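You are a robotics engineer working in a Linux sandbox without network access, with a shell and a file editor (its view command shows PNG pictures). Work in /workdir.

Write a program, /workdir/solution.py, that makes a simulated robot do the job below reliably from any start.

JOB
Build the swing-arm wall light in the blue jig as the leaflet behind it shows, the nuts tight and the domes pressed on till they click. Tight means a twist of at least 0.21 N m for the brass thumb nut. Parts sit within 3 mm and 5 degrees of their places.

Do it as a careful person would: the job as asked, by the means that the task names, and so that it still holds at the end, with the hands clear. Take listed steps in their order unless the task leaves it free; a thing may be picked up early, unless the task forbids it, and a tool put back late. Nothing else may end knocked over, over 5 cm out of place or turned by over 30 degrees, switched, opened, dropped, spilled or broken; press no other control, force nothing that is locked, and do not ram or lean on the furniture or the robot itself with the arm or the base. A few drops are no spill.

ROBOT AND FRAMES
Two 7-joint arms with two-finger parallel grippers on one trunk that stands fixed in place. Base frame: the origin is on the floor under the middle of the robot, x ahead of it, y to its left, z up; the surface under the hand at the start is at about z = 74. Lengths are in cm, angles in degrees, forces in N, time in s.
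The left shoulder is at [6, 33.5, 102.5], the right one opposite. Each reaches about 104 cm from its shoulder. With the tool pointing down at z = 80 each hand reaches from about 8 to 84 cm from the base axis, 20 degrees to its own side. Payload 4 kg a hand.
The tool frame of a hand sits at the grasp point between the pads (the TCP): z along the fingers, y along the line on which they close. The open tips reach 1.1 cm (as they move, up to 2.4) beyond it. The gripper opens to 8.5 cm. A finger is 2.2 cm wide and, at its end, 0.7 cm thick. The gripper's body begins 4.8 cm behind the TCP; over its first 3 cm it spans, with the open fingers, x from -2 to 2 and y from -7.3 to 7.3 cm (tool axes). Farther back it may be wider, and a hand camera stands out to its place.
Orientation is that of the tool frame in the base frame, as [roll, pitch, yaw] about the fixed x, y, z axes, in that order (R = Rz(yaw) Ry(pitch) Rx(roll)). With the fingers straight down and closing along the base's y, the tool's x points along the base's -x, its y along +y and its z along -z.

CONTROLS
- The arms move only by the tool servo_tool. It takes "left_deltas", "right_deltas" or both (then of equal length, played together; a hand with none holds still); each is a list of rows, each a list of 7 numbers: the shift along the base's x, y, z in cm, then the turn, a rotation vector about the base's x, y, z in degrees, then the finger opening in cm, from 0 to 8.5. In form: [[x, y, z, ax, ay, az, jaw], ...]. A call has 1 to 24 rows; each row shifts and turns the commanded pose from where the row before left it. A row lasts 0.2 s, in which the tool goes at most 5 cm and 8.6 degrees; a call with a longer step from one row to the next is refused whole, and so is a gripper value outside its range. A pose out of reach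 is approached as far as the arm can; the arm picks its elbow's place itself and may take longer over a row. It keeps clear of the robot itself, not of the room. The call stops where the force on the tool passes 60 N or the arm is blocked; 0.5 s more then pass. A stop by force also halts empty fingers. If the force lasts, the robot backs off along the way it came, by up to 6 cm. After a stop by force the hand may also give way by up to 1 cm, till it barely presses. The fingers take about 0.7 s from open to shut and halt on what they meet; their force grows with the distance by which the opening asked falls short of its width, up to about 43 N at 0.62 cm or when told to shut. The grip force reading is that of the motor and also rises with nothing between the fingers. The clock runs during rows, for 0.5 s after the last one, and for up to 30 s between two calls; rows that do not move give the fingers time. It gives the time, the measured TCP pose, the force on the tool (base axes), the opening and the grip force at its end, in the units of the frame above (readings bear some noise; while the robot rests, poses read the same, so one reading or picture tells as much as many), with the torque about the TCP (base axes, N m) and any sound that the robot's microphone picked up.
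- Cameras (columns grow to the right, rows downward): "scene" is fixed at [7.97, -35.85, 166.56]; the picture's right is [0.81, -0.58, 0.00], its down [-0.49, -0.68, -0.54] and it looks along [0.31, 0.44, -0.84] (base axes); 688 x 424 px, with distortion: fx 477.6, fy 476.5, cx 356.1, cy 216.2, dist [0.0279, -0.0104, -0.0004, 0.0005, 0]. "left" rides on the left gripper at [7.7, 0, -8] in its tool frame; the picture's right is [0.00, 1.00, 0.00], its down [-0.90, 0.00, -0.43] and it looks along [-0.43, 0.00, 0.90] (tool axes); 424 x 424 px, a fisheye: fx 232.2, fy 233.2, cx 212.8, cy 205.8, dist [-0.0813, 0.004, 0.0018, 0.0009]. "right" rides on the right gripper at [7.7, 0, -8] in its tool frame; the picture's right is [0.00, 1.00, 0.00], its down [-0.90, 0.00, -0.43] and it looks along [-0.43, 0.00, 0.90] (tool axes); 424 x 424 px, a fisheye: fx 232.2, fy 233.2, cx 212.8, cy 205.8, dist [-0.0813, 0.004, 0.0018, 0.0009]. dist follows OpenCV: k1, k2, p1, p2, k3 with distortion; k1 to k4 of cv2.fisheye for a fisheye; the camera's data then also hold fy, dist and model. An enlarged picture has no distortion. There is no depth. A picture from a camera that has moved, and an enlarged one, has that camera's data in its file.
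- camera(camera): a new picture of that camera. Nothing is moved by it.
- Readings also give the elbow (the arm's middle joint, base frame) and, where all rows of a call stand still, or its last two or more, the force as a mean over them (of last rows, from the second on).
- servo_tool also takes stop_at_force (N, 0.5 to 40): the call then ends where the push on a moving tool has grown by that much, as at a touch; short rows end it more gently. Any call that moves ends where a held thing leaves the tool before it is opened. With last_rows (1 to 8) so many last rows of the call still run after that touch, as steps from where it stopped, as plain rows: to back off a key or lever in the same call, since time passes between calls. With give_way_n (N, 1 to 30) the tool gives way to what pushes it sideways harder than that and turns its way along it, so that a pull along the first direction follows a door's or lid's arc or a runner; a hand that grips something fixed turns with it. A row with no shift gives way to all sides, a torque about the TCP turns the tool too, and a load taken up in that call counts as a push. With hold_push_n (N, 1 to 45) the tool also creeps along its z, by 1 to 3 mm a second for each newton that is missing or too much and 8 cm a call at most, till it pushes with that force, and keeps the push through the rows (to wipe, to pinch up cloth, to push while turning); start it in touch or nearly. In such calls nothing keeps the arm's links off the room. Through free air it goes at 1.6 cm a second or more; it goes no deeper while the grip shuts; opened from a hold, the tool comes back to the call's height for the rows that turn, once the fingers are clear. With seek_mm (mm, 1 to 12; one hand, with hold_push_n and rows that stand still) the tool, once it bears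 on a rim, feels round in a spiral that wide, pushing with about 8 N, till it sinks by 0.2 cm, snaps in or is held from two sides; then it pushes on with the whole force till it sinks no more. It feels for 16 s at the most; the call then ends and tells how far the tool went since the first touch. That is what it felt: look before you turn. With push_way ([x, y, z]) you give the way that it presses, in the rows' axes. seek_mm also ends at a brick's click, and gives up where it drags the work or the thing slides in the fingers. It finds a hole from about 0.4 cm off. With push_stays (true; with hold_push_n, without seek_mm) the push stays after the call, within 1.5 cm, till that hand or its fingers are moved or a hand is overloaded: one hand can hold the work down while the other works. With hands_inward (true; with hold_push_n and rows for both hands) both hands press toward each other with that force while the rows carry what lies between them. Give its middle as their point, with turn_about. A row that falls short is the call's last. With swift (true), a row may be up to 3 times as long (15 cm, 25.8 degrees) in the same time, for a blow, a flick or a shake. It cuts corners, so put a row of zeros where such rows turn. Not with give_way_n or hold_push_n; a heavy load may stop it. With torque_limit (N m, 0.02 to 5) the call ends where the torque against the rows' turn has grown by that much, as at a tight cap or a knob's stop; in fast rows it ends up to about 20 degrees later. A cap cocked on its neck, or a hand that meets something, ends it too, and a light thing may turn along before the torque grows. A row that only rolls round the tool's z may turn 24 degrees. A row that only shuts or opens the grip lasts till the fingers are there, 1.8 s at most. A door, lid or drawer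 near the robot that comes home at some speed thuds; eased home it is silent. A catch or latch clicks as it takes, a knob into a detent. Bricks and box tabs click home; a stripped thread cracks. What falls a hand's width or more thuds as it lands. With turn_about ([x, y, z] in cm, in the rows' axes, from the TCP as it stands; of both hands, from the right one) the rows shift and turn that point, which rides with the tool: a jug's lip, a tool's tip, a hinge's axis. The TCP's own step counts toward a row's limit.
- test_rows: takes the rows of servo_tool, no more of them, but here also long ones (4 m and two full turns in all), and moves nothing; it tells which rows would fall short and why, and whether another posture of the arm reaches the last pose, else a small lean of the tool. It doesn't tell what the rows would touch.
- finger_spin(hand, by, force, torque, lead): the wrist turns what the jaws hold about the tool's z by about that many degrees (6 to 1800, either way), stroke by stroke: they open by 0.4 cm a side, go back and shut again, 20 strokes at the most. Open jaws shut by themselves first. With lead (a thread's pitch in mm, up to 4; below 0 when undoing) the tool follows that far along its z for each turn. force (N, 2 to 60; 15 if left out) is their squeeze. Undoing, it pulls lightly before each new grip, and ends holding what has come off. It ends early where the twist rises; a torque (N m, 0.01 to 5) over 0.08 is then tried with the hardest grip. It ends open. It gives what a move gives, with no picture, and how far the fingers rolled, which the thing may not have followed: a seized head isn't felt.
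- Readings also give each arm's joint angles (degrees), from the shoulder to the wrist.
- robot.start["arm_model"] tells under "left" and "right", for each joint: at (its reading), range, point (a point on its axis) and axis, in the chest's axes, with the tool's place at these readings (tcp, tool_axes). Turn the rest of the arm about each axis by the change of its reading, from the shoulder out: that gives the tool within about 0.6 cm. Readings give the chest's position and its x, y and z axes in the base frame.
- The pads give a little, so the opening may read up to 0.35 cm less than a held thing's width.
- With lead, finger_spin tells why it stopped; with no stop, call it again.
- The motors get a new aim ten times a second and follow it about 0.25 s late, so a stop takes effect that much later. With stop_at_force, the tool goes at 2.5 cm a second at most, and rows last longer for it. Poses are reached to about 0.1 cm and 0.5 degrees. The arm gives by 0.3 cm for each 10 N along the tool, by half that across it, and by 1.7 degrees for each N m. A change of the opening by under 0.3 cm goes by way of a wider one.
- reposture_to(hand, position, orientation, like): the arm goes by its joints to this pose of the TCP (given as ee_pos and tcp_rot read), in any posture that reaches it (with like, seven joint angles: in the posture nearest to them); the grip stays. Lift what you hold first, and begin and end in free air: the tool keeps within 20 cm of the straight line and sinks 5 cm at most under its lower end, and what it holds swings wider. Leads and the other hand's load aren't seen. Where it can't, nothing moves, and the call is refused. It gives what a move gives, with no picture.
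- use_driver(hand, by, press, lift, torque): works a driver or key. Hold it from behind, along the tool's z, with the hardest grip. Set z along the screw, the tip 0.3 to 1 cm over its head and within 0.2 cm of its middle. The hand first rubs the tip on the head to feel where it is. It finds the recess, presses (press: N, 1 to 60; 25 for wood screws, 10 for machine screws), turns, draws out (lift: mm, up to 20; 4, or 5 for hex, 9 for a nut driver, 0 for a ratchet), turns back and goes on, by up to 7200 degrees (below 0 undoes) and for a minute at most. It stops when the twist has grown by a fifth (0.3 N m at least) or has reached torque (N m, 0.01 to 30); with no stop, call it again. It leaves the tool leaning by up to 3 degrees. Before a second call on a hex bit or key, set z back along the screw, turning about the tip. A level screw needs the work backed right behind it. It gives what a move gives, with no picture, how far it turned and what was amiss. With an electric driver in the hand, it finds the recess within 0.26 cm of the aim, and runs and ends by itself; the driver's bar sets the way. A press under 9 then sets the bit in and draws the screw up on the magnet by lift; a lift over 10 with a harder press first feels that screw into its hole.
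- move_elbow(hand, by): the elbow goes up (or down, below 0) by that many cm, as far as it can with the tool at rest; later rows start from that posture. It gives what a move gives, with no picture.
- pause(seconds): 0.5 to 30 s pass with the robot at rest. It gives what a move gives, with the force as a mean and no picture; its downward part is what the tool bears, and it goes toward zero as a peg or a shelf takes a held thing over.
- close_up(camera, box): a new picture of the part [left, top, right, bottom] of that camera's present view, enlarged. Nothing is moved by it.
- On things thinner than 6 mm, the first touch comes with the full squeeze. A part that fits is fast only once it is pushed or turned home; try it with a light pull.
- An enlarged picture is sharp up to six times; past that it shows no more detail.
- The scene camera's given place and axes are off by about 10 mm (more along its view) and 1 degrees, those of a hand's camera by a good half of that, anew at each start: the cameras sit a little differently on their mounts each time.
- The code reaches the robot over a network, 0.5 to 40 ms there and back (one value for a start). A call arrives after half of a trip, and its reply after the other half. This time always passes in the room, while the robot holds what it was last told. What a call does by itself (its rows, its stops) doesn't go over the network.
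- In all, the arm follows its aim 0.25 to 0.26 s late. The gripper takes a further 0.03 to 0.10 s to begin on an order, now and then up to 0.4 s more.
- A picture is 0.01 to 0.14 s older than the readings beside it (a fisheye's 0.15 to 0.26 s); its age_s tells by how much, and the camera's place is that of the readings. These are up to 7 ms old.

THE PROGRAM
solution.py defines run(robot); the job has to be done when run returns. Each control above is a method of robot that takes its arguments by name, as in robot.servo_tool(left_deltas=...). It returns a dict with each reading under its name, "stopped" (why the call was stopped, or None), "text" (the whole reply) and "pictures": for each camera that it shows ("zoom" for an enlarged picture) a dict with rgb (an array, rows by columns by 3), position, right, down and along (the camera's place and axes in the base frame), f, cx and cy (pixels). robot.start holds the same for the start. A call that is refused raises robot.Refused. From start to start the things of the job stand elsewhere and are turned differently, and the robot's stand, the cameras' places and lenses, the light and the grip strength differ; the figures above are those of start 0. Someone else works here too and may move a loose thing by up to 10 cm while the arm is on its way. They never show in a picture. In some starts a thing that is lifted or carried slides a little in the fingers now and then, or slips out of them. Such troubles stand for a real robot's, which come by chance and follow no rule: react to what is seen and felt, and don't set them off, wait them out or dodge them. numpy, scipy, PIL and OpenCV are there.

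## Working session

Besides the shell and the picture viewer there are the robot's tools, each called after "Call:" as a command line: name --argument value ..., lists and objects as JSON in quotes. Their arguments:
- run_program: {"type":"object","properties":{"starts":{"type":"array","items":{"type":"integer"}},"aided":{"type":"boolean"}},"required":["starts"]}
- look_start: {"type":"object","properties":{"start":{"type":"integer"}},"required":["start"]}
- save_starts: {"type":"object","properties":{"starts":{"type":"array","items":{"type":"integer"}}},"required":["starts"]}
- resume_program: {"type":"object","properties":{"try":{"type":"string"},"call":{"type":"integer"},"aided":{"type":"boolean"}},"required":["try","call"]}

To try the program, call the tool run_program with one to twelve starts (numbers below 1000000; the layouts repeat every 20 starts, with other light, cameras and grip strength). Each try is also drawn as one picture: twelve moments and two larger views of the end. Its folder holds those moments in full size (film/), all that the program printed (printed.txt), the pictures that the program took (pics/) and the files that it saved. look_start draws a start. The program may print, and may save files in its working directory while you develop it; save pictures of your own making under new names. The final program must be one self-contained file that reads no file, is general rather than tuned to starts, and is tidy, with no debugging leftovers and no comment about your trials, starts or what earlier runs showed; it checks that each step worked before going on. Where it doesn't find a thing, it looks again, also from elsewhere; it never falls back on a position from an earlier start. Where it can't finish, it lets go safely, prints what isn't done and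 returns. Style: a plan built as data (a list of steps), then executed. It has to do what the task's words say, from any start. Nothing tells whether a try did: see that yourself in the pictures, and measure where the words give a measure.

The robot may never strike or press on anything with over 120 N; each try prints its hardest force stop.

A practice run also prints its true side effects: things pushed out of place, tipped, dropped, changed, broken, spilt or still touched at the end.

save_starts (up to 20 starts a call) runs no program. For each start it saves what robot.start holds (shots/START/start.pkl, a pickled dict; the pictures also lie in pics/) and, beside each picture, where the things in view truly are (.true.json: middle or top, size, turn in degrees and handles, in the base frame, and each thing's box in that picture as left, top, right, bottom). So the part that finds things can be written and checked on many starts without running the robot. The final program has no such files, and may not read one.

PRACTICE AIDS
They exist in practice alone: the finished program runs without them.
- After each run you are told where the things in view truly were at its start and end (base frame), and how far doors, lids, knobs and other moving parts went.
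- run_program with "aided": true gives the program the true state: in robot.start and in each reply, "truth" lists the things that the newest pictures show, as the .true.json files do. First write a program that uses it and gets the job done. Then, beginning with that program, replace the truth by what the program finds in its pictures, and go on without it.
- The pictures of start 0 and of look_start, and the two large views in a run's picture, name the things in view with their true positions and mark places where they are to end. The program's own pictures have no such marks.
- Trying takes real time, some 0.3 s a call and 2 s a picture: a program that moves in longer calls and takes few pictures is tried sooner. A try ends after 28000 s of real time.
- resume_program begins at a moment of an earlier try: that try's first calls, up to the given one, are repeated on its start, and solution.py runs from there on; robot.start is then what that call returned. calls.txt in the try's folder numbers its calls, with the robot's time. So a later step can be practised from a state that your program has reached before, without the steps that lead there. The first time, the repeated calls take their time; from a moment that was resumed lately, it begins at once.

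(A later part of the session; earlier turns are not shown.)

View /workdir/view/v.png

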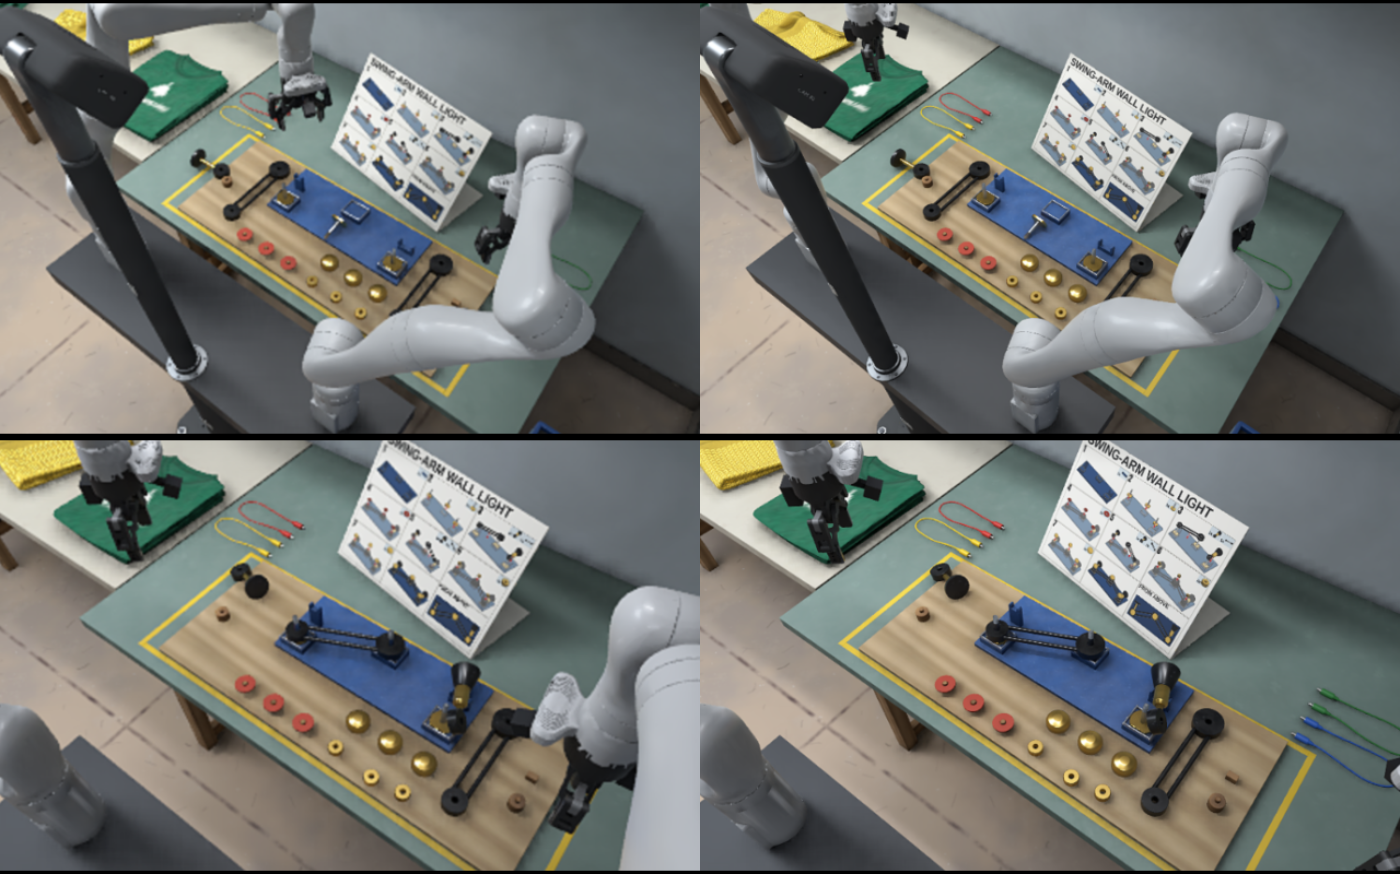

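```bash
cd /workdir && ls && wc -l src/*.py && ls dev runs | head -100
```

```text
build.py
dev
mont.py
pics
runs
sheet.py
shots
solution.py
src
start0
tr.py
view
  145 src/a_geometry.py
   89 src/a_kit.py
  170 src/b_pictures.py
  234 src/c_finder.py
  259 src/d_hand.py
  242 src/e_cell.py
  190 src/f_grips.py
  409 src/g_skills.py
   63 src/h_plan.py
 1801 total
dev:
c1.py
c2.py
c3.py
c4.py
cal1.py
d1.py
devtools.py
e1.py
e2.py
e3.py
e4.py
e5.py
f1.py
fitdev.py
g1.py
g2.py
h1.py
lib.py
lib0.py
off.py
r1.py
r2.py
r3.py
s1.py
s2.py
s3.py
s4.py
s5.py
sub.py
t1.py
t2.py
t3.py
t4.py
vf.py
x_drop.py
x_flip.py
x_p1.py
x_p2.py
x_p3.py
x_p4.py
x_survey.py
x_t.py
x_tq.py
x_w.py

runs:
002_start1
003_start0
004_start0
005_start12
006_start17
007_start4
007_start7
008_start0
008_start10
008_start12
008_start16
008_start3
008_start5
008_start7
008_start9
009_start0
010_start0
011_start0
012_start0
012_start3
013_start0
014_start0
015_start0
015_start1
015_start2
015_start3
016_start0
017_start16
017_start20
017_start21
017_start4
017_start5
017_start6
017_start8
017_start9
018_start8
018_start9
019_start11
019_start13
019_start14
019_start15
019_start18
019_start19
019_start20
019_start21
019_start4
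019_start5
019_start8
019_start9
020_start0
020_start3
021_start0
021_start11
```

```bash
cd /workdir && cat src/a_geometry.py src/a_kit.py
```

```text
import contextlib
import functools
import itertools
from collections import Counter, namedtuple

import cv2
import numpy as np
from scipy.spatial import ConvexHull, cKDTree
from scipy.spatial.transform import Rotation

# ---------------------------------------------------------------- poses (4 x 4; cm, degrees)

X, Y, Z = np.eye(3)


def turn(vector):
    return cv2.Rodrigues(np.radians(np.asarray(vector, float)))[0]


def turn_vector(matrix):
    return Rotation.from_matrix(matrix).as_rotvec(degrees=True)


def pose(place=(0, 0, 0), axes=np.eye(3)):
    result = np.eye(4)
    result[:3, :3], result[:3, 3] = axes, place
    return result


def inverse(frame):
    return pose(-frame[:3, :3].T @ frame[:3, 3], frame[:3, :3].T)


def apply(frame, points):
    return np.asarray(points, float) @ frame[:3, :3].T + frame[:3, 3]


def shifted(frame, by):
    return pose(frame[:3, 3] + by, frame[:3, :3])


def nudged(frame, step):
    """The frame shifted and turned by six numbers along its own axes."""
    return frame @ pose(step[:3], turn(step[3:6]))


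def norm(vector):
    return np.linalg.norm(vector, axis=-1)


def unit(vector):
    return vector / np.maximum(norm(vector), 1e-9)[..., None]


def angle_between(a, b):
    return np.degrees(np.arctan2(norm(np.cross(a, b)), np.dot(a, b)))


def turn_onto(a, b):
    """The rotation vector of the smallest turn that lays direction a on direction b."""
    return unit(np.cross(a, b)) * angle_between(a, b)


def heading(vector):
    return np.degrees(np.arctan2(vector[1], vector[0]))


def wrapped(angle, period=360):
    return (angle + period / 2) % period - period / 2


def tilt(frame):
    return angle_between(frame[:3, 2], Z)


# ---------------------------------------------------------------- shapes

BLACK, BRASS, RED, OTHER = range(4)


def lathe(profile, centre=(0, 0, 0), axis=Z, sides=36):
    """The corners of a turned solid; profile lists (height along the axis, radius)."""
    angles = np.arange(sides) * 2 * np.pi / sides
    ring = np.outer(np.cos(angles), np.roll(axis, 1)) + np.outer(np.sin(angles), np.roll(axis, 2))
    return np.vstack([np.add(centre, height * axis) + radius * ring for height, radius in profile])


def box(x, y, z):
    return np.array(list(itertools.product(x, y, z)), float)


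class Shape:
    """A thing made of convex solids (colour, corners), with the rims of holes drawn on its faces."""

    def __init__(self, solids, rims=(), spacing=0.35):
        self.colours, solids = zip(*solids)
        self.solids, self.planes, edges = solids, [], []
        for index, corners in enumerate(solids):
            hull = ConvexHull(corners)
            self.planes.append(np.unique(hull.equations.round(5), axis=0))
            for face, others in enumerate(hull.neighbors):
                for corner, other in enumerate(others):
                    one, two = hull.equations[face, :3], hull.equations[other, :3]
                    if face < other and one @ two < 0.99999:
                        a, b = corners[np.delete(hull.simplices[face], corner)]
                        edges.append((a, b, one, two, index))
        for centre, normal, radius in rims:
            ring = lathe([(0, radius)], centre, np.abs(normal), 24)
            edges += [(a, b, normal, normal, -1) for a, b in zip(ring, np.roll(ring, 1, 0))]
        rows = []
        for a, b, one, two, index in edges:
            count = int(np.ceil(norm(b - a) / spacing - 0.3)) or 1
            rows += [np.r_[a + (b - a) * (k + 0.5) / count, unit(b - a), one, two, index] for k in range(count)]
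        rows = np.array(rows)
        self.points, self.tangents, self.side_a, self.side_b = (rows[:, k:k + 3] for k in (0, 3, 6, 9))
        self.owner = rows[:, 12].astype(int)
        self.crease = ((self.side_a * self.side_b).sum(1) < 0.8) | (self.owner < 0)
        self.colour = np.array([*self.colours, OTHER])[self.owner]
        self.inner = self.points + 0.45 * (np.array([solid.mean(0) for solid in solids])[self.owner] - self.points)
        self.corners = np.vstack(solids)
        self.middle = (self.corners.min(0) + self.corners.max(0)) / 2
        self.radius = norm(self.corners - self.middle).max()

    def hits(self, eye, points, margin=0.0):
        """For each solid and point: how far along the line from the eye to the point it is entered (inf: never)."""
        entries = []
        for planes in self.planes:
            start = planes[:, :3] @ eye + planes[:, 3] - margin
            rate = (points - eye) @ planes[:, :3].T
            where = -start / np.where(np.abs(rate) < 1e-9, 1e-9, rate)
            enter = np.where(rate < 0, where, 0).max(1)
            leave = np.where(rate < 0, np.inf, where).min(1)
            entries.append(np.where((enter > 0) & (enter < leave), enter, np.inf))
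        return np.array(entries)

    def gap(self, points):
        """Roughly the distance of each point from the surface; below zero inside."""
        return np.min([(points @ planes[:, :3].T + planes[:, 3]).max(1) for planes in self.planes], axis=0)

    def edges_seen_from(self, eye):
        """The indices of the edge points that show."""
        sight = eye - self.points
        front_a, front_b = (sight * self.side_a).sum(1) > 0, (sight * self.side_b).sum(1) > 0
        index = np.flatnonzero((front_a != front_b) | (self.crease & front_a))
        return index[self.hits(eye, self.points[index], -0.02).min(0) > 0.999]


# ---------------------------------------------------------------- the kit (its measures in cm)

EYE_RADIUS, ARM_HALF, WASHER_HALF, NUT_HALF, NUT_LEAD = 2.3, 9.5, 0.2, 0.65, 0.15
BASE_HEIGHT, PIVOT_HEIGHT, DOME_HEIGHT = 0.6, 6.23, 2.2
BOARD_HEIGHT, PLATE_TOP, POCKET_FLOOR, POCKET_RIM = 1.2, 1.2, 2.62, 3.16
ROUND = ("washer", "nut", "dome")
SLOPES = {"lamp": -9, "bracket": -12}
FORKS = {"left": (0.8, 17.22), "right": (1.0, -17.22)}
POCKETS = {"left": (-5.0, 17.22), "middle": (3.0, 0.0), "right": (-5.0, -17.22)}


def disc(radius, half, x=0.0):
    return lathe([(-half, radius), (half, radius)], (x, 0, 0))


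def bore(half, radius=0.6, x=0.0):
    return [((x, 0, side * half), side * Z, radius) for side in (-1, 1)]


def ridge(centre, along, half_length, half_width, heights):
    """A wall with a bevelled top; heights are those of its foot, its shoulder and its crest."""
    across = np.cross(Z, along)
    return np.array([np.add(centre, end * half_length * along + side * width * across + height * Z)
                     for end in (-1, 1) for side in (-1, 1)
                     for width, height in zip((half_width, half_width, 0.09), heights)])


def jig_solids():
    """The jig's origin is on the board under it; x points away from the robot."""
    solids = [box((-8.46, 7.95), (-20.97, 20.97), (0, PLATE_TOP))]
    for x, y in POCKETS.values():
        solids.append(box((x - 2.48, x + 2.48), (y - 2.99, y + 2.99), (PLATE_TOP, POCKET_FLOOR)))
        for side in (-1, 1):
            solids.append(ridge((x, y + side * 2.74, 0), X, 2.48, 0.25, (POCKET_FLOOR, 2.87, POCKET_RIM)))
            solids.append(ridge((x + side * 2.23, y, 0), Y, 2.99, 0.25, (POCKET_FLOOR, 2.87, POCKET_RIM)))
    for x, y, half, heights in ((0.8, 17.2, 1.38, (5.78, 6.37, 6.87)), (1.0, -17.2, 2.18, (2.71, 4.19, 4.66))):
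        solids.append(box((x - 0.49, x + 0.49), (y - half, y + half), (PLATE_TOP, heights[0])))
        solids += [ridge((x, y + side * (half - 0.34), 0), X, 0.49, 0.34, heights) for side in (-1, 1)]
    return [(OTHER, solid) for solid in solids]


def peg_solids():
    """The wooden pegs and the rest on the board, in the jig's frame."""
    solids = [box((-4.5, -3.5), (-36, -34), (0, 1.2))]
    for x, y, height in ((-10, -35, 1.6), (-9, 35, 1.9), *((-19.5, y, 1.2) for y in (3.9, 11.2, 18.5))):
        solids.append(lathe([(0, 1.4), (height, 1.4)], (x, y, 0), sides=12))
        solids.append(lathe([(height, 0.42), (height + 0.85, 0.42)], (x, y, 0), sides=8))
    return [(OTHER, solid) for solid in solids]


def pivot_solids():
    arc = np.linspace(-1, 1, 11) * np.arcsin(1.85 / 2.36)
    base = np.array([(2.36 * np.sin(a), side * 2.36 * np.cos(a), z)
                     for a in arc for side in (-1, 1) for z in (0, BASE_HEIGHT)])
    stud = lathe([(BASE_HEIGHT, 0.495), (PIVOT_HEIGHT - 0.24, 0.495), (PIVOT_HEIGHT, 0.3)], sides=20)
    return [(BRASS, base), (OTHER, stud)]


def turned_along_x(colour, *profile, y=0.0, sides=36):
    return colour, lathe(profile, (0, y, 0), X, sides)


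JIG = Shape(jig_solids())
PEGS = Shape(peg_solids(), spacing=1.0)
BOARD = Shape([(OTHER, box((-23, 9), (-40, 40), (-BOARD_HEIGHT, 0)))], spacing=1.0)
# The table, the leaflet behind the jig and the cabinet at the table's right end.
TABLE = Shape([(OTHER, box((-45, 45), (-80, 80), (-6, -BOARD_HEIGHT))),
               (OTHER, np.vstack([box((15, 30), (-45, 45), [-BOARD_HEIGHT]), box((22, 30), (-45, 45), [35])])),
               (OTHER, box((-80, -15), (-110, -57), (-6, 27)))], spacing=20)
EYE = Shape([(BLACK, disc(EYE_RADIUS, 0.86))], bore(0.86), spacing=0.2)
SOCKET = Shape([(BRASS, lathe([(0, 1.76), (0.02, 1.76)]))], spacing=0.2)
SHAPES = {
    "pivot": Shape(pivot_solids()),
    "washer": Shape([(RED, disc(2.0, WASHER_HALF - 0.04))], bore(WASHER_HALF - 0.04, 0.63)),
    "nut": Shape([(BRASS, lathe([(-0.65, 1.31), (-0.55, 1.4), (0.55, 1.4), (0.65, 1.31)]))], bore(NUT_HALF, 0.53)),
    "dome": Shape([(BRASS, lathe([(0, 2.3), (1.2, 2.3), (1.65, 2.05), (1.95, 1.6), (DOME_HEIGHT, 0.87)]))],
                  [((0, 0, 0), -Z, 1.76)]),
    "arm": Shape([(BLACK, disc(EYE_RADIUS, 0.86, -ARM_HALF)), (BLACK, disc(2.9, 0.86, ARM_HALF)),
                  *(turned_along_x(BLACK, (-8.2, 0.44), (7.5, 0.44), y=y, sides=12) for y in (-1.36, 1.36))],
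                 bore(0.86, x=-ARM_HALF) + bore(0.86, x=ARM_HALF)),
    "lamp": Shape([(BLACK, disc(EYE_RADIUS, 0.86)), turned_along_x(BRASS, (2.2, 0.6), (3.58, 0.6), sides=20),
                   turned_along_x(BRASS, (3.58, 0.89), (4.12, 1.39), (7.61, 1.39)),
                   turned_along_x(BLACK, (7.61, 1.56), (11.96, 2.8))], bore(0.86)),
    "bracket": Shape([(BLACK, disc(EYE_RADIUS, 0.86)), turned_along_x(BRASS, (2.2, 0.59), (7.6, 0.59), sides=20),
                      turned_along_x(BLACK, (7.5, 1.0), (7.72, 2.45), (7.9, 2.7), (8.2, 2.8), (8.72, 2.79))],
                     bore(0.86)),
}
```

```bash
cd /workdir && cat src/e_cell.py src/f_grips.py
```

```text
# ---------------------------------------------------------------- the work place


def spot_jig(views, height):
    """How well the jig's blue plate shows, and the jig's rough pose."""
    step = 0.5
    xs, ys = np.arange(10, 100, step), np.arange(-70, 70, step)
    cells = np.stack([*np.meshgrid(xs, ys, indexing="ij"), np.full((len(xs), len(ys)), height)], -1)
    votes, count = np.zeros(cells.shape[:2]), np.zeros(cells.shape[:2])
    for view in views:
        pixels = view.project(cells)
        light, _, yellow = np.moveaxis(view.sample(pixels), -1, 0)
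        seen = view.inside(pixels) & view.unblocked(cells.reshape(-1, 3)).reshape(light.shape)
        weight = seen / norm(cells - view.eye) ** 4
        votes += weight * np.clip((-yellow - 9) / 5, -1, 1)
        count += weight
    blue = (votes / np.maximum(count, 1e-12)).astype(np.float32)
    plate = JIG.solids[0]
    middle, half = plate.mean(0) * [1, 1, 0], np.ptp(plate, axis=0)[:2] / 2
    offsets = np.stack(np.meshgrid(*[np.arange(-26, 26.1, step)] * 2, indexing="ij"), -1)
    best = (-1.0, None, None)
    for yaw in range(-90, 90, 2):
        outside = (np.abs(offsets @ turn(yaw * Z)[:2, :2]) - half).max(-1)
        inner, outer = outside < 0, (outside >= 0) & (outside < 2.5)
        match = cv2.filter2D(blue, -1, (inner / inner.sum() - outer / outer.sum()) / 2, borderType=cv2.BORDER_CONSTANT)
        best = max(best, (match.max(), yaw, cells.reshape(-1, 3)[match.argmax()]), key=lambda entry: entry[0])
    score, yaw, place = best
    return score, pose(place - PLATE_TOP * Z, turn(yaw * Z)) @ pose(-middle)


def adjust(views, mounts, frame, edges_of, tolerance):
    """One step that brings the cameras' mounts and the jig's level pose into line with the pictures."""
    found = [(view, edges) for view in views if (edges := edges_of(view, frame)) is not None]
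    before = np.array(mounts)

    def moved(step):
        for mount, value in zip(mounts, before + step[4:].reshape(-1, 6)):
            mount[:] = value
        return nudged(frame, np.r_[step[:3], 0, 0, step[3]])

    def errors(step):
        jig = moved(step)
        return np.concatenate([misfit(view, edges, jig) for view, edges in found])

    weights = np.concatenate([edges.strength * 12 / len(edges.points) for _, edges in found])
    stiffness = np.r_[np.full(4, 0.01), np.tile([4, 4, 1, 4, 4, 4], len(mounts))]
    return moved(solve(errors, weights, stiffness, np.r_[np.zeros(4), before.ravel()], tolerance))


def grid(xs, ys, step):
    return np.array(list(itertools.product(np.arange(*xs, step), np.arange(*ys, step), [0.0])))


TABLE_HEIGHT = 74.0
# the wrist's turn and the tool's lean; the camera's distance, the angle off the fingers and the radius shown
CALIBRATION_LOOKS = [(-130, 0, 30, 8, 11), (-70, 28, 21, 22, 7), (-10, 0, 19, -5, 7),
                     (60, -28, 21, 22, 7), (125, 0, 24, 25, 9)]
# the wrist's turn, the spots that the left hand looks at, and the area searched (x, y in the jig's frame)
SURVEYS = [(-90, [(0, 13), (-15, 12), (-17, 38), (1, 41)], ((-30, 14), (-56, 56))),
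           (10, [(-3, 24), (2, 4), (-22, 4), (-24, 28), (-22, 54), (2, 54)], ((-34, 24), (-72, 72)))]
SURE = 0.6


class Cell:
    """The robot, and what it knows of the things before it."""

    def __init__(self, robot):
        self.robot, self.reading = robot, dict(robot.start)
        self.hands = [Hand(self, "left", 1), Hand(self, "right", -1)]
        self.jig, self.loose, self.placed, self.setbacks, self.clicks = None, [], {}, [], 0

    def call(self, control, **arguments):
        try:
            reply = getattr(self.robot, control)(**arguments)
        except self.robot.Refused as why:
            raise Trouble(f"{control} was refused ({why})") from why
        if "time" in reply:
            self.reading = reply
        self.clicks += "snap" in reply["text"] or "click" in reply["text"]
        if "heard" in reply["text"]: dbg("   sound", notes(reply)[:100])  #D
        return reply

    def find_jig(self):
        views = []
        for hand in self.hands:
            views.append(View(hand.lens, hand))
            views[-1].blockers = [(gripper(hand.read("opening")), hand.tool)]
        for x in (50, 38, 62, None):
            score, self.jig = spot_jig(views, TABLE_HEIGHT + BOARD_HEIGHT + PLATE_TOP)
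            if score > 0.6:
                return
            if x is None:
                raise Trouble("the blue jig is not to be seen")
            for hand in self.hands:
                point = np.array([x, 22.0 * hand.side, TABLE_HEIGHT])
                views.append(hand.look_from(hand.viewpoint(point, 40, -90 * hand.side)))

    def calibrate(self):
        """Each hand looks at its end of the jig from all round; that gives its camera's mount and the jig's pose."""
        views, patch = [], {hand: np.r_[POCKETS[hand.name], 3.0] + 2.0 * X for hand in self.hands}
        for hand in self.hands:
            self.make_room_for(hand)
            point = apply(self.jig, patch[hand])
            across = unit((point - hand.shoulder) * [1, 1, 0]) * hand.side
            for wrist, lean, distance, off, radius in CALIBRATION_LOOKS:
                frames = [hand.viewpoint(point, distance, wrist * hand.side, lean * share * across, off)
                          for share in (1.0, 0.7, 0.4, 0.0)]
                views.append(hand.look_from(next(filter(hand.may_reach, frames), frames[-1]), [point], radius))
        mounts = [hand.mount for hand in self.hands]
        for reach, tolerance in ((3, 1.0), (2, 0.5), (1, 0.2), (1, 0.1)):
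            self.jig = adjust(views, mounts, self.jig,
                              lambda view, jig: match_patch(view, JIG, jig, reach, patch[view.hand], 5.5), tolerance)
        for reach in (0.2, 0.15, 0.15, 0.1, 0.1, 0.1, 0.07, 0.07, 0.07):
            self.jig = adjust(views, mounts, self.jig, lambda view, jig: find_edges(view, JIG, jig, reach), reach / 2.5)
        for hand in self.hands:
            hand.wood = self.wood_colour([view for view in views if view.hand is hand])
        scores = [agreement([view], JIG, self.jig) for view in views]
        dbg("jig", self.jig[:3, 3], heading(self.jig[:3, 0]), *mounts, np.array(scores))  #D
        if np.mean(scores) < 0.3:
            raise Trouble("the pictures of the jig do not agree")

    def wood_colour(self, views):
        points = grid((-22, 9), (-39, 40), 1.0)
        points = apply(self.jig, points[JIG.gap(points) > 1.5])
        pixels = [view.project(points) for view in views]
        pixels = [seen[view.inside(seen)].round().astype(int) for view, seen in zip(views, pixels)]
        return np.median(np.vstack([view.rgb[seen[:, 1], seen[:, 0]] for view, seen in zip(views, pixels)]), axis=0)

    def park(self, hand):
        place = hand.shoulder + [38, 14 * hand.side, 0]
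        rest = pose(place, tool_axes(hand.easy_yaw(place) - 70 * hand.side))
        if hand.twisted or (norm(hand.error(rest)[0]) > 2 and not hand.can_go(rest)):
            with contextlib.suppress(OutOfReach):
                hand.move(shifted(hand.aim, max(place[2] - hand.aim[2, 3], 0) * Z))
            with contextlib.suppress(Trouble):
                hand.unwind(rest)
        if norm(hand.error(rest)[0]) > 2:
            with contextlib.suppress(OutOfReach):
                hand.travel(rest)

    def other(self, hand):
        return next(other for other in self.hands if other is not hand)

    def make_room_for(self, hand):
        """Takes the other hand out of the way, and this one out of an awkward posture."""
        self.park(self.other(hand))
        if hand.twisted:
            self.park(hand)

    def look_over(self, wrist, spots):
        views = []
        for hand in sorted(self.hands, key=lambda hand: hand.aim[2, 3]):
            self.make_room_for(hand)
            for x, y in spots:
                point = apply(self.jig, (x, y * hand.side, 0))
                views.append(hand.look_from(hand.viewpoint(point, 35, wrist * hand.side, off=8), [point], 17))
            hand.wood = self.wood_colour(views[-len(spots):])
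        return views

    def survey(self):
        """Finds the parts that are not built in yet; for missing ones it tries odd poses, then looks from elsewhere."""
        wanted = missing = Counter(slot.kind for slot in SLOTS if slot not in self.placed)
        views, found, sure = [], [], []
        for (wrist, spots, area), rests in itertools.product(SURVEYS, (USUAL_RESTS, ODD_RESTS)):
            if not missing:
                break
            layers = [self.ground(grid(*area, 0.5))]
            if rests is USUAL_RESTS:
                views += self.look_over(wrist, spots)
            else:
                layers += [apply(self.jig, grid((-12, 12), (-24, 24), 0.5) + height * Z) for height in (3, 5, 7)]
            built = [part for part in self.placed.values() if part.kind != "nut"
                     or agreement(views, part.shape, part.frame, self.around(part)) > 0.35]
            found += find_parts(views, {kind: rests[kind] for kind in missing}, layers, built + sure)
            found = distinct(found, views, built)
            sure = [part for part in found if part.quality > SURE]
            missing = wanted - Counter(part.kind for part in sure)
            dbg("   missing", dict(missing), "%.0f" % _time.process_time())  #D
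        self.loose = [part for kind in wanted for part in [part for part in found if part.kind == kind][:wanted[kind]]]
        for part in self.loose:
            self.level(part, views)
        dbg("survey", *("%s %.2f %s %.0f;" % (p.kind, p.quality, p.middle.round(1), tilt(p.frame)) for p in self.loose))  #D
        check_survey(self)  #D

    def level(self, part, views):
        """A part that seems to lie flat on what is under it is taken to do just that, if the views agree."""
        slant = turn_onto(part.frame[:3, 2], np.sign(part.frame[2, 2]) * Z)
        frame = pose(part.frame[:3, 3], turn(slant) @ part.frame[:3, :3])
        floor = self.ground(apply(inverse(self.jig), [part.middle]) * [1, 1, 0])[0, 2]
        error = apply(frame, part.shape.corners)[:, 2].min() - floor
        if part.kind not in SLOPES and norm(slant) < (2 if part.kind == "arm" else 6) and abs(error) < 1.5:
            others = self.around(part)
            frame = fit(views, part.shape, shifted(frame, -error * Z), (0.6, 0.6, 0.005, 0.02, 0.02, 6), (0.6, *FINE),
                        others=others)
            flat, free = (agreement(views, part.shape, either, others) for either in (frame, part.frame))
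            if flat > free - (0.3 if error < 0.45 else 0.05):
                part.frame = frame

    def ground(self, spots):
        """The places on the table, the board, the jig's plate or a peg at these spots of the jig's frame."""
        raised = np.minimum(JIG.gap(spots + 0.5 * Z), PEGS.gap(spots + 0.5 * Z)) < 0
        height = np.where(raised, PLATE_TOP, np.where(BOARD.gap(spots - 0.5 * Z) < 0, 0, -BOARD_HEIGHT))
        return apply(self.jig, spots + height[:, None] * Z)

    def skyline(self, points):
        """The height of the highest known thing within a few cm of each point."""
        def cells(places):
            index = np.clip(np.round(2 * (places - self.jig[:3, 3])) + 200, 0, 399).astype(int)
            return index[..., 0], index[..., 1]
        tops = np.vstack([apply(frame, shape.points) for shape, frame in self.things() if shape is not TABLE])
        field = np.full((400, 400), self.jig[2, 3] + PLATE_TOP)
        np.maximum.at(field, cells(tops), tops[:, 2])
        return cv2.dilate(field, cv2.getStructuringElement(cv2.MORPH_ELLIPSE, (11, 11)))[cells(points)]

    def over_jig(self, points):
        return JIG.gap(apply(inverse(self.jig), points) * [1, 1, 0] + 0.5 * Z).min() < 0

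    def things(self, *but):
        """The shapes and poses of all that is known to stand here."""
        parts = [part for part in [*self.loose, *self.placed.values()] if not any(part is other for other in but)]
        return [(shape, self.jig) for shape in (JIG, PEGS, BOARD, TABLE)] + [(part.shape, part.frame) for part in parts]

    def around(self, part, *but):
        """What may hide a bit of this part."""
        return [(shape, frame) for shape, frame in self.things(part, *but) if shape not in (BOARD, TABLE)
                and norm(apply(frame, shape.middle) - part.middle) < shape.radius + part.shape.radius + 6]


def collides(tool, opening, things, margin):
    """Whether the gripper at that pose, or within the margin to its sides, would meet any of the things."""
    shape = gripper(opening)
    sideways = margin * np.array([(1, 1, 0), (1, -1, 0), (-1, 1, 0), (-1, -1, 0)])
    points = apply(tool, (shape.points[:, None] + sideways).reshape(-1, 3))
    for thing, frame in things:
        local = apply(inverse(frame), points)
        local = local[((local > thing.corners.min(0) - 0.1) & (local < thing.corners.max(0) + 0.1)).all(1)]
        if len(local) and (thing.gap(local).min() < 0.05
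                           or shape.gap(apply(inverse(tool) @ frame, thing.points[::2])).min() < 0.05):
            return True
    return False


# ---------------------------------------------------------------- choosing a part, a hand and a grip

# The fingers close on `width` at `point` of the part, and their tips go past it by one of the overlaps. The tool may
# be turned by the spins about the part's z, by the rolls about its x, and by the pitches about the line of closing.
Site = namedtuple("Site", "width point overlaps spins rolls pitches")
ANY_SPIN, SOME_ROLL = range(0, 360, 15), (0, 10, -10, 20, -20, 32, -32)
SITES = {
    "pivot": Site(1.0, (0, 0, 4.6), (1.3,), ANY_SPIN, (0,), (0, 12, -12, 24, -24)),
    "washer": Site(4.0, (0, 0, 0), (0.22, 0.09), ANY_SPIN, (0,), (0,)),
    "nut": Site(2.8, (0, 0, 0), (0.35,), ANY_SPIN, (0,), (0,)),
    "dome": Site(4.6, (0, 0, 0.6), (0.38,), ANY_SPIN, (0,), (0,)),
    "arm": Site(3.6, (1.5, 0, 0), (0.65,), (0, 180), (0,), (0,)),
    "lamp": Site(2.78, (4.15, 0, 0), (0.8, 0.4), (0, 180), SOME_ROLL, (0, 8, -8)),
    "bracket": Site(1.18, (3.85, 0, 0), (0.7, 0.35), (0, 180), SOME_ROLL, (0, 8, -8)),
}
# These will do to set a part down on a free spot, the right way up, but not to build it in.
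EYE_SITES = [Site(4.6, (0, 0, 0), (0.6,), range(0, 360, 30), (0,), range(-75, 76, 15)),
             Site(1.72, (0, 0, 0), (0.6,), (0, 180), (90, -90), range(-90, 91, 15))]
ROUGH_SITES = {
    "pivot": [Site(1.0, (0, 0, 3.6), (0.8, 0.35), ANY_SPIN, (0,), range(-105, 106, 15))],
    "washer": [SITES["washer"]._replace(pitches=range(-90, 91, 15))],
    "nut": [SITES["nut"]._replace(overlaps=(0.6, 0.2), pitches=range(-90, 91, 15)),
            Site(1.3, (0, 0, 0), (0.7,), range(0, 360, 180), (90, -90), range(0, 360, 15))],
    "dome": [SITES["dome"]._replace(overlaps=(0.7, 0.35), pitches=range(-180, 180, 10))],
    "arm": [SITES["arm"]._replace(point=(x, 0, 0), pitches=(0, 15, -15)) for x in (1.5, -1.0, 4.0, -3.5)],
    **{kind: [*(SITES[kind]._replace(point=(x, 0, 0), rolls=range(-120, 121, 12), pitches=(0, 20, -20))
                for x in places), *EYE_SITES]
       for kind, places in (("lamp", (4.15, 5.3, 6.4)), ("bracket", (3.85, 5.0, 6.0)))},
}
# A washer is so thin that the tips go on by this much more, even if they then scrape on what it lies on.
SCRAPE = {"washer": 0.2}
# A part that is let go at up to this tilt falls back into its usual rest.
SELF_RIGHTING = 42
Choice = namedtuple("Choice", "cost part hand site grip opening target", defaults=(None, None))


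def seats(cell, slot):
    """The poses in which the part for this slot may end."""
    def centre(pocket):
        pivot = cell.placed.get(PIVOTS[pocket])
        place = apply(cell.jig, (*POCKETS[pocket], slot.height))
        return place if pivot is None or slot.kind == "pivot" else np.r_[pivot.frame[:2, 3], place[2]]

    ends = [centre(pocket) for pocket in slot.pockets]
    if slot.kind == "arm":
        yaws = [heading(ends[1] - ends[0])]
    elif slot.kind in SLOPES:
        yaws = [heading(apply(cell.jig, (*FORKS[slot.pockets[0]], 0)) - ends[0])]
    else:
        yaws = heading(cell.jig[:3, 0]) + np.arange(0, 360, 180 if slot.kind == "pivot" else 15)
    return [pose(np.mean(ends, axis=0), turn(yaw * Z)) for yaw in yaws]


def from_below(grip):
    return lean_of(grip) > 160


def strain(hand, tool):
    """How awkward that pose is for the arm; infinite if it, or the way in to it, is out of reach."""
    if tool[2, 2] > -0.05 or not (hand.may_reach(tool) and hand.may_reach(shifted(tool, 10 * Z))):
        return np.inf
    stretch = norm(tool[:3, 3] - 30.95 * tool[:3, 2] - hand.shoulder)
    return (hand.wrist_turn(tool) / 135) ** 4 + (lean_of(tool) / 30) ** 2 + (stretch / 66) ** 8 + (28 / stretch) ** 8


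@functools.lru_cache(maxsize=None)
def grips_at(site):
    """The tool's poses in the part's frame, each with its cost."""
    grips = []
    for overlap, roll, pitch, spin in itertools.product(site.overlaps, site.rolls, site.pitches, site.spins):
        axes = turn(roll * X) @ turn(spin * Z) @ DOWN @ turn(pitch * Y)
        grips.append((pose(site.point - (tip_depth(site.width) - overlap) * axes[:, 2], axes),
                      abs(pitch) / 30 + abs(roll) / 100 + 2 * site.overlaps.index(overlap)))
    return grips


def ways_to_grip(cell, parts, sites, most_lean=45):
    """All choices within the arms' reach. The earlier sites cost less; so do grips unlike those that have failed."""
    options = []
    for (rank, site), hand, part in itertools.product(enumerate(sites), cell.hands, parts):
        for grip, cost in grips_at(site):
            tool = part.frame @ grip
            cost += strain(hand, tool) + rank / 2 + 4 * max(0.7 - part.quality, 0)
            cost += sum(penalty for other, failed, penalty in cell.setbacks if other is hand
                        and norm(tool[:3, 3] - failed[:3, 3]) < 2 and np.trace(tool[:3, :3] @ failed[:3, :3].T) > 2.87)
            if np.isfinite(cost) and lean_of(tool) < most_lean:
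                options.append(Choice(cost, part, hand, site, grip))
    return options


def with_opening(cell, option):
    """The option with the widest useful opening at which the fingers can come in and close; None if they cannot."""
    tool, width, things = option.part.frame @ option.grip, option.site.width, cell.things(option.part)
    if collides(option.grip, width + 0.9, [(option.part.shape, pose())], 0):
        return None
    for margin, extra in ((0.4, 0.0), (0.1, 1.5)):
        if not (collides(tool, width, things, margin) or collides(tool @ pose(-10 * Z), WIDE_OPEN, things, margin)):
            for room in (2.0, 1.4, 0.9):
                if not any(collides(tool @ pose(-back * Z), width + room, things, margin) for back in (0, 1.5, 4)):
                    return option._replace(cost=option.cost + extra + 2.0 - room, opening=width + room)
    return None


def cramped(tool, width, things):
    """Whether the fingers would have no room to let go there and draw back."""
    return any(collides(shifted(tool, 0.35 * Z) @ pose(-back * Z), width + 0.8, things, 0.05) for back in (0, 5))


def choose(cell, options, targets):
    """The best of the options for bringing a part to one of the targets; None if none will do."""
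    best = None
    options = [option._replace(cost=option.cost + norm(option.part.middle - targets[0][:3, 3]) / 6)
               for option in options]
    for option in sorted(options, key=lambda option: option.cost):
        limit, things = np.inf if best is None else best.cost, cell.things(option.part)
        if option.cost >= limit:
            break
        ends = sorted(((strain(option.hand, target @ option.grip), target) for target in targets), key=lambda end: end[0])
        if option.cost + ends[0][0] < limit and (option := with_opening(cell, option)):
            best = next((option._replace(cost=option.cost + cost, target=target) for cost, target in ends
                         if option.cost + cost < limit and not cramped(target @ option.grip, option.site.width, things)),
                        best)
    return best


def in_reach(cell, choice):
    """Asks the robot whether the arm can go the whole way; if not, that grip is not considered again."""
    start, end = choice.part.frame @ choice.grip, choice.target @ choice.grip
    cell.make_room_for(choice.hand)
    if choice.hand.can_go(start @ pose(-10 * Z), start, shifted(start, 5 * Z), shifted(end, 9 * Z), end):
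        return True
    dbg("   out of reach", choice.hand.name, start[:3, 3], end[:3, 3], cell.robot.last_text[:200])  #D
    cell.setbacks.append((choice.hand, start, np.inf))
    return False


def free_rests(cell, part, on_plate):
    """Poses in which the part would rest by itself on the board, or also on the jig's plate; roomy, near ones first."""
    spots, rests = grid((-19, 7), (-36, 37), 2.0), []
    for yaw in range(0, 360, 30):
        axes = turn(yaw * Z) @ turn(SLOPES.get(part.kind, 0) * Y)
        corners = (part.shape.corners - part.shape.middle) @ axes.T
        outline = corners[ConvexHull(corners[:, :2]).vertices[::3]] * [1, 1, 0]
        offsets = np.vstack([outline * share for share in (1.15, 0.7, 0.35)])
        places = cell.ground((spots[:, None] + offsets).reshape(-1, 3)).reshape(len(spots), -1, 3)
        level = (np.ptp(places[..., 2], axis=1) < 0.01) & (on_plate | (places[:, 0, 2] < cell.jig[2, 3] + 0.5))
        things = [(shape, frame) for shape, frame in cell.things(part) if shape not in (BOARD, TABLE)]
        gaps = np.min([shape.gap(apply(inverse(frame), places[level].reshape(-1, 3) + height * Z))
                       for shape, frame in things for height in (1.3, 3.5, 5.5)], axis=0).reshape(level.sum(), -1)
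        rests += [(norm(place - part.middle) / 8 - min(gap, 4),
                   pose(place - corners[:, 2].min() * Z, cell.jig[:3, :3] @ axes) @ pose(-part.shape.middle))
                  for place, gap in zip(cell.ground(spots[level]), gaps.min(1)) if gap > 1.2]
    return [rest for _, rest in sorted(rests, key=lambda entry: entry[0])]


def set_down_at(cell, option, rest, most_tilt):
    """The option with a target over that rest, tilted if that spares the tool some lean; None if it cannot be done."""
    shape, middle = option.part.shape, pose(apply(rest, option.part.shape.middle))
    upright = turn_onto((rest @ option.grip)[:3, 2], -Z)
    target = middle @ pose(axes=turn(np.clip(norm(upright) - 20, 0, most_tilt) * unit(upright))) @ inverse(middle) @ rest
    lowest = min(apply(target, shape.corners)[:, 2].min(),
                 apply(target @ option.grip, gripper(option.site.width + 1.1).corners)[:, 2].min() - 0.1)
    target = shifted(target, (apply(rest, shape.corners)[:, 2].min() - lowest) * Z)
    tool = target @ option.grip
    if strain(option.hand, tool) < 3 + (lean_of(tool) / 30) ** 2:
        if not cramped(tool, option.site.width + 0.6, cell.things(option.part)):
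            return option._replace(target=target)
    return None


def relays(cell, part, targets, on_plate):
    """Ways to move the part to a free spot: first those that right it for the way to a target, then any other."""
    def lean_left(option):
        return max(lean_of(option.grip) - SELF_RIGHTING, 0)

    options = [option._replace(cost=option.cost + (lean_left(option) / 30) ** 2)
               for option in ways_to_grip(cell, [part], ROUGH_SITES[part.kind], most_lean=85)
               if tilt(part.frame) < 125 or from_below(option.grip)]
    rests = free_rests(cell, part, on_plate)[:300]
    for most_tilt in (SELF_RIGHTING, 180):
        ranked = sorted((option for option in options if most_tilt == 180 or lean_left(option) < 86),
                        key=lambda option: option.cost if most_tilt < 180 else lean_of(part.frame @ option.grip))
        free = sorted(itertools.islice(filter(None, (with_opening(cell, option) for option in ranked)), 12),
                      key=lambda option: option.cost)
        for rest in rests if free else []:
            choice = next(filter(None, (set_down_at(cell, option, rest, most_tilt) for option in free)), None)
            if choice and choose(cell, ways_to_grip(cell, [Part(part.kind, rest)], [SITES[part.kind]]), targets):
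                yield choice
```

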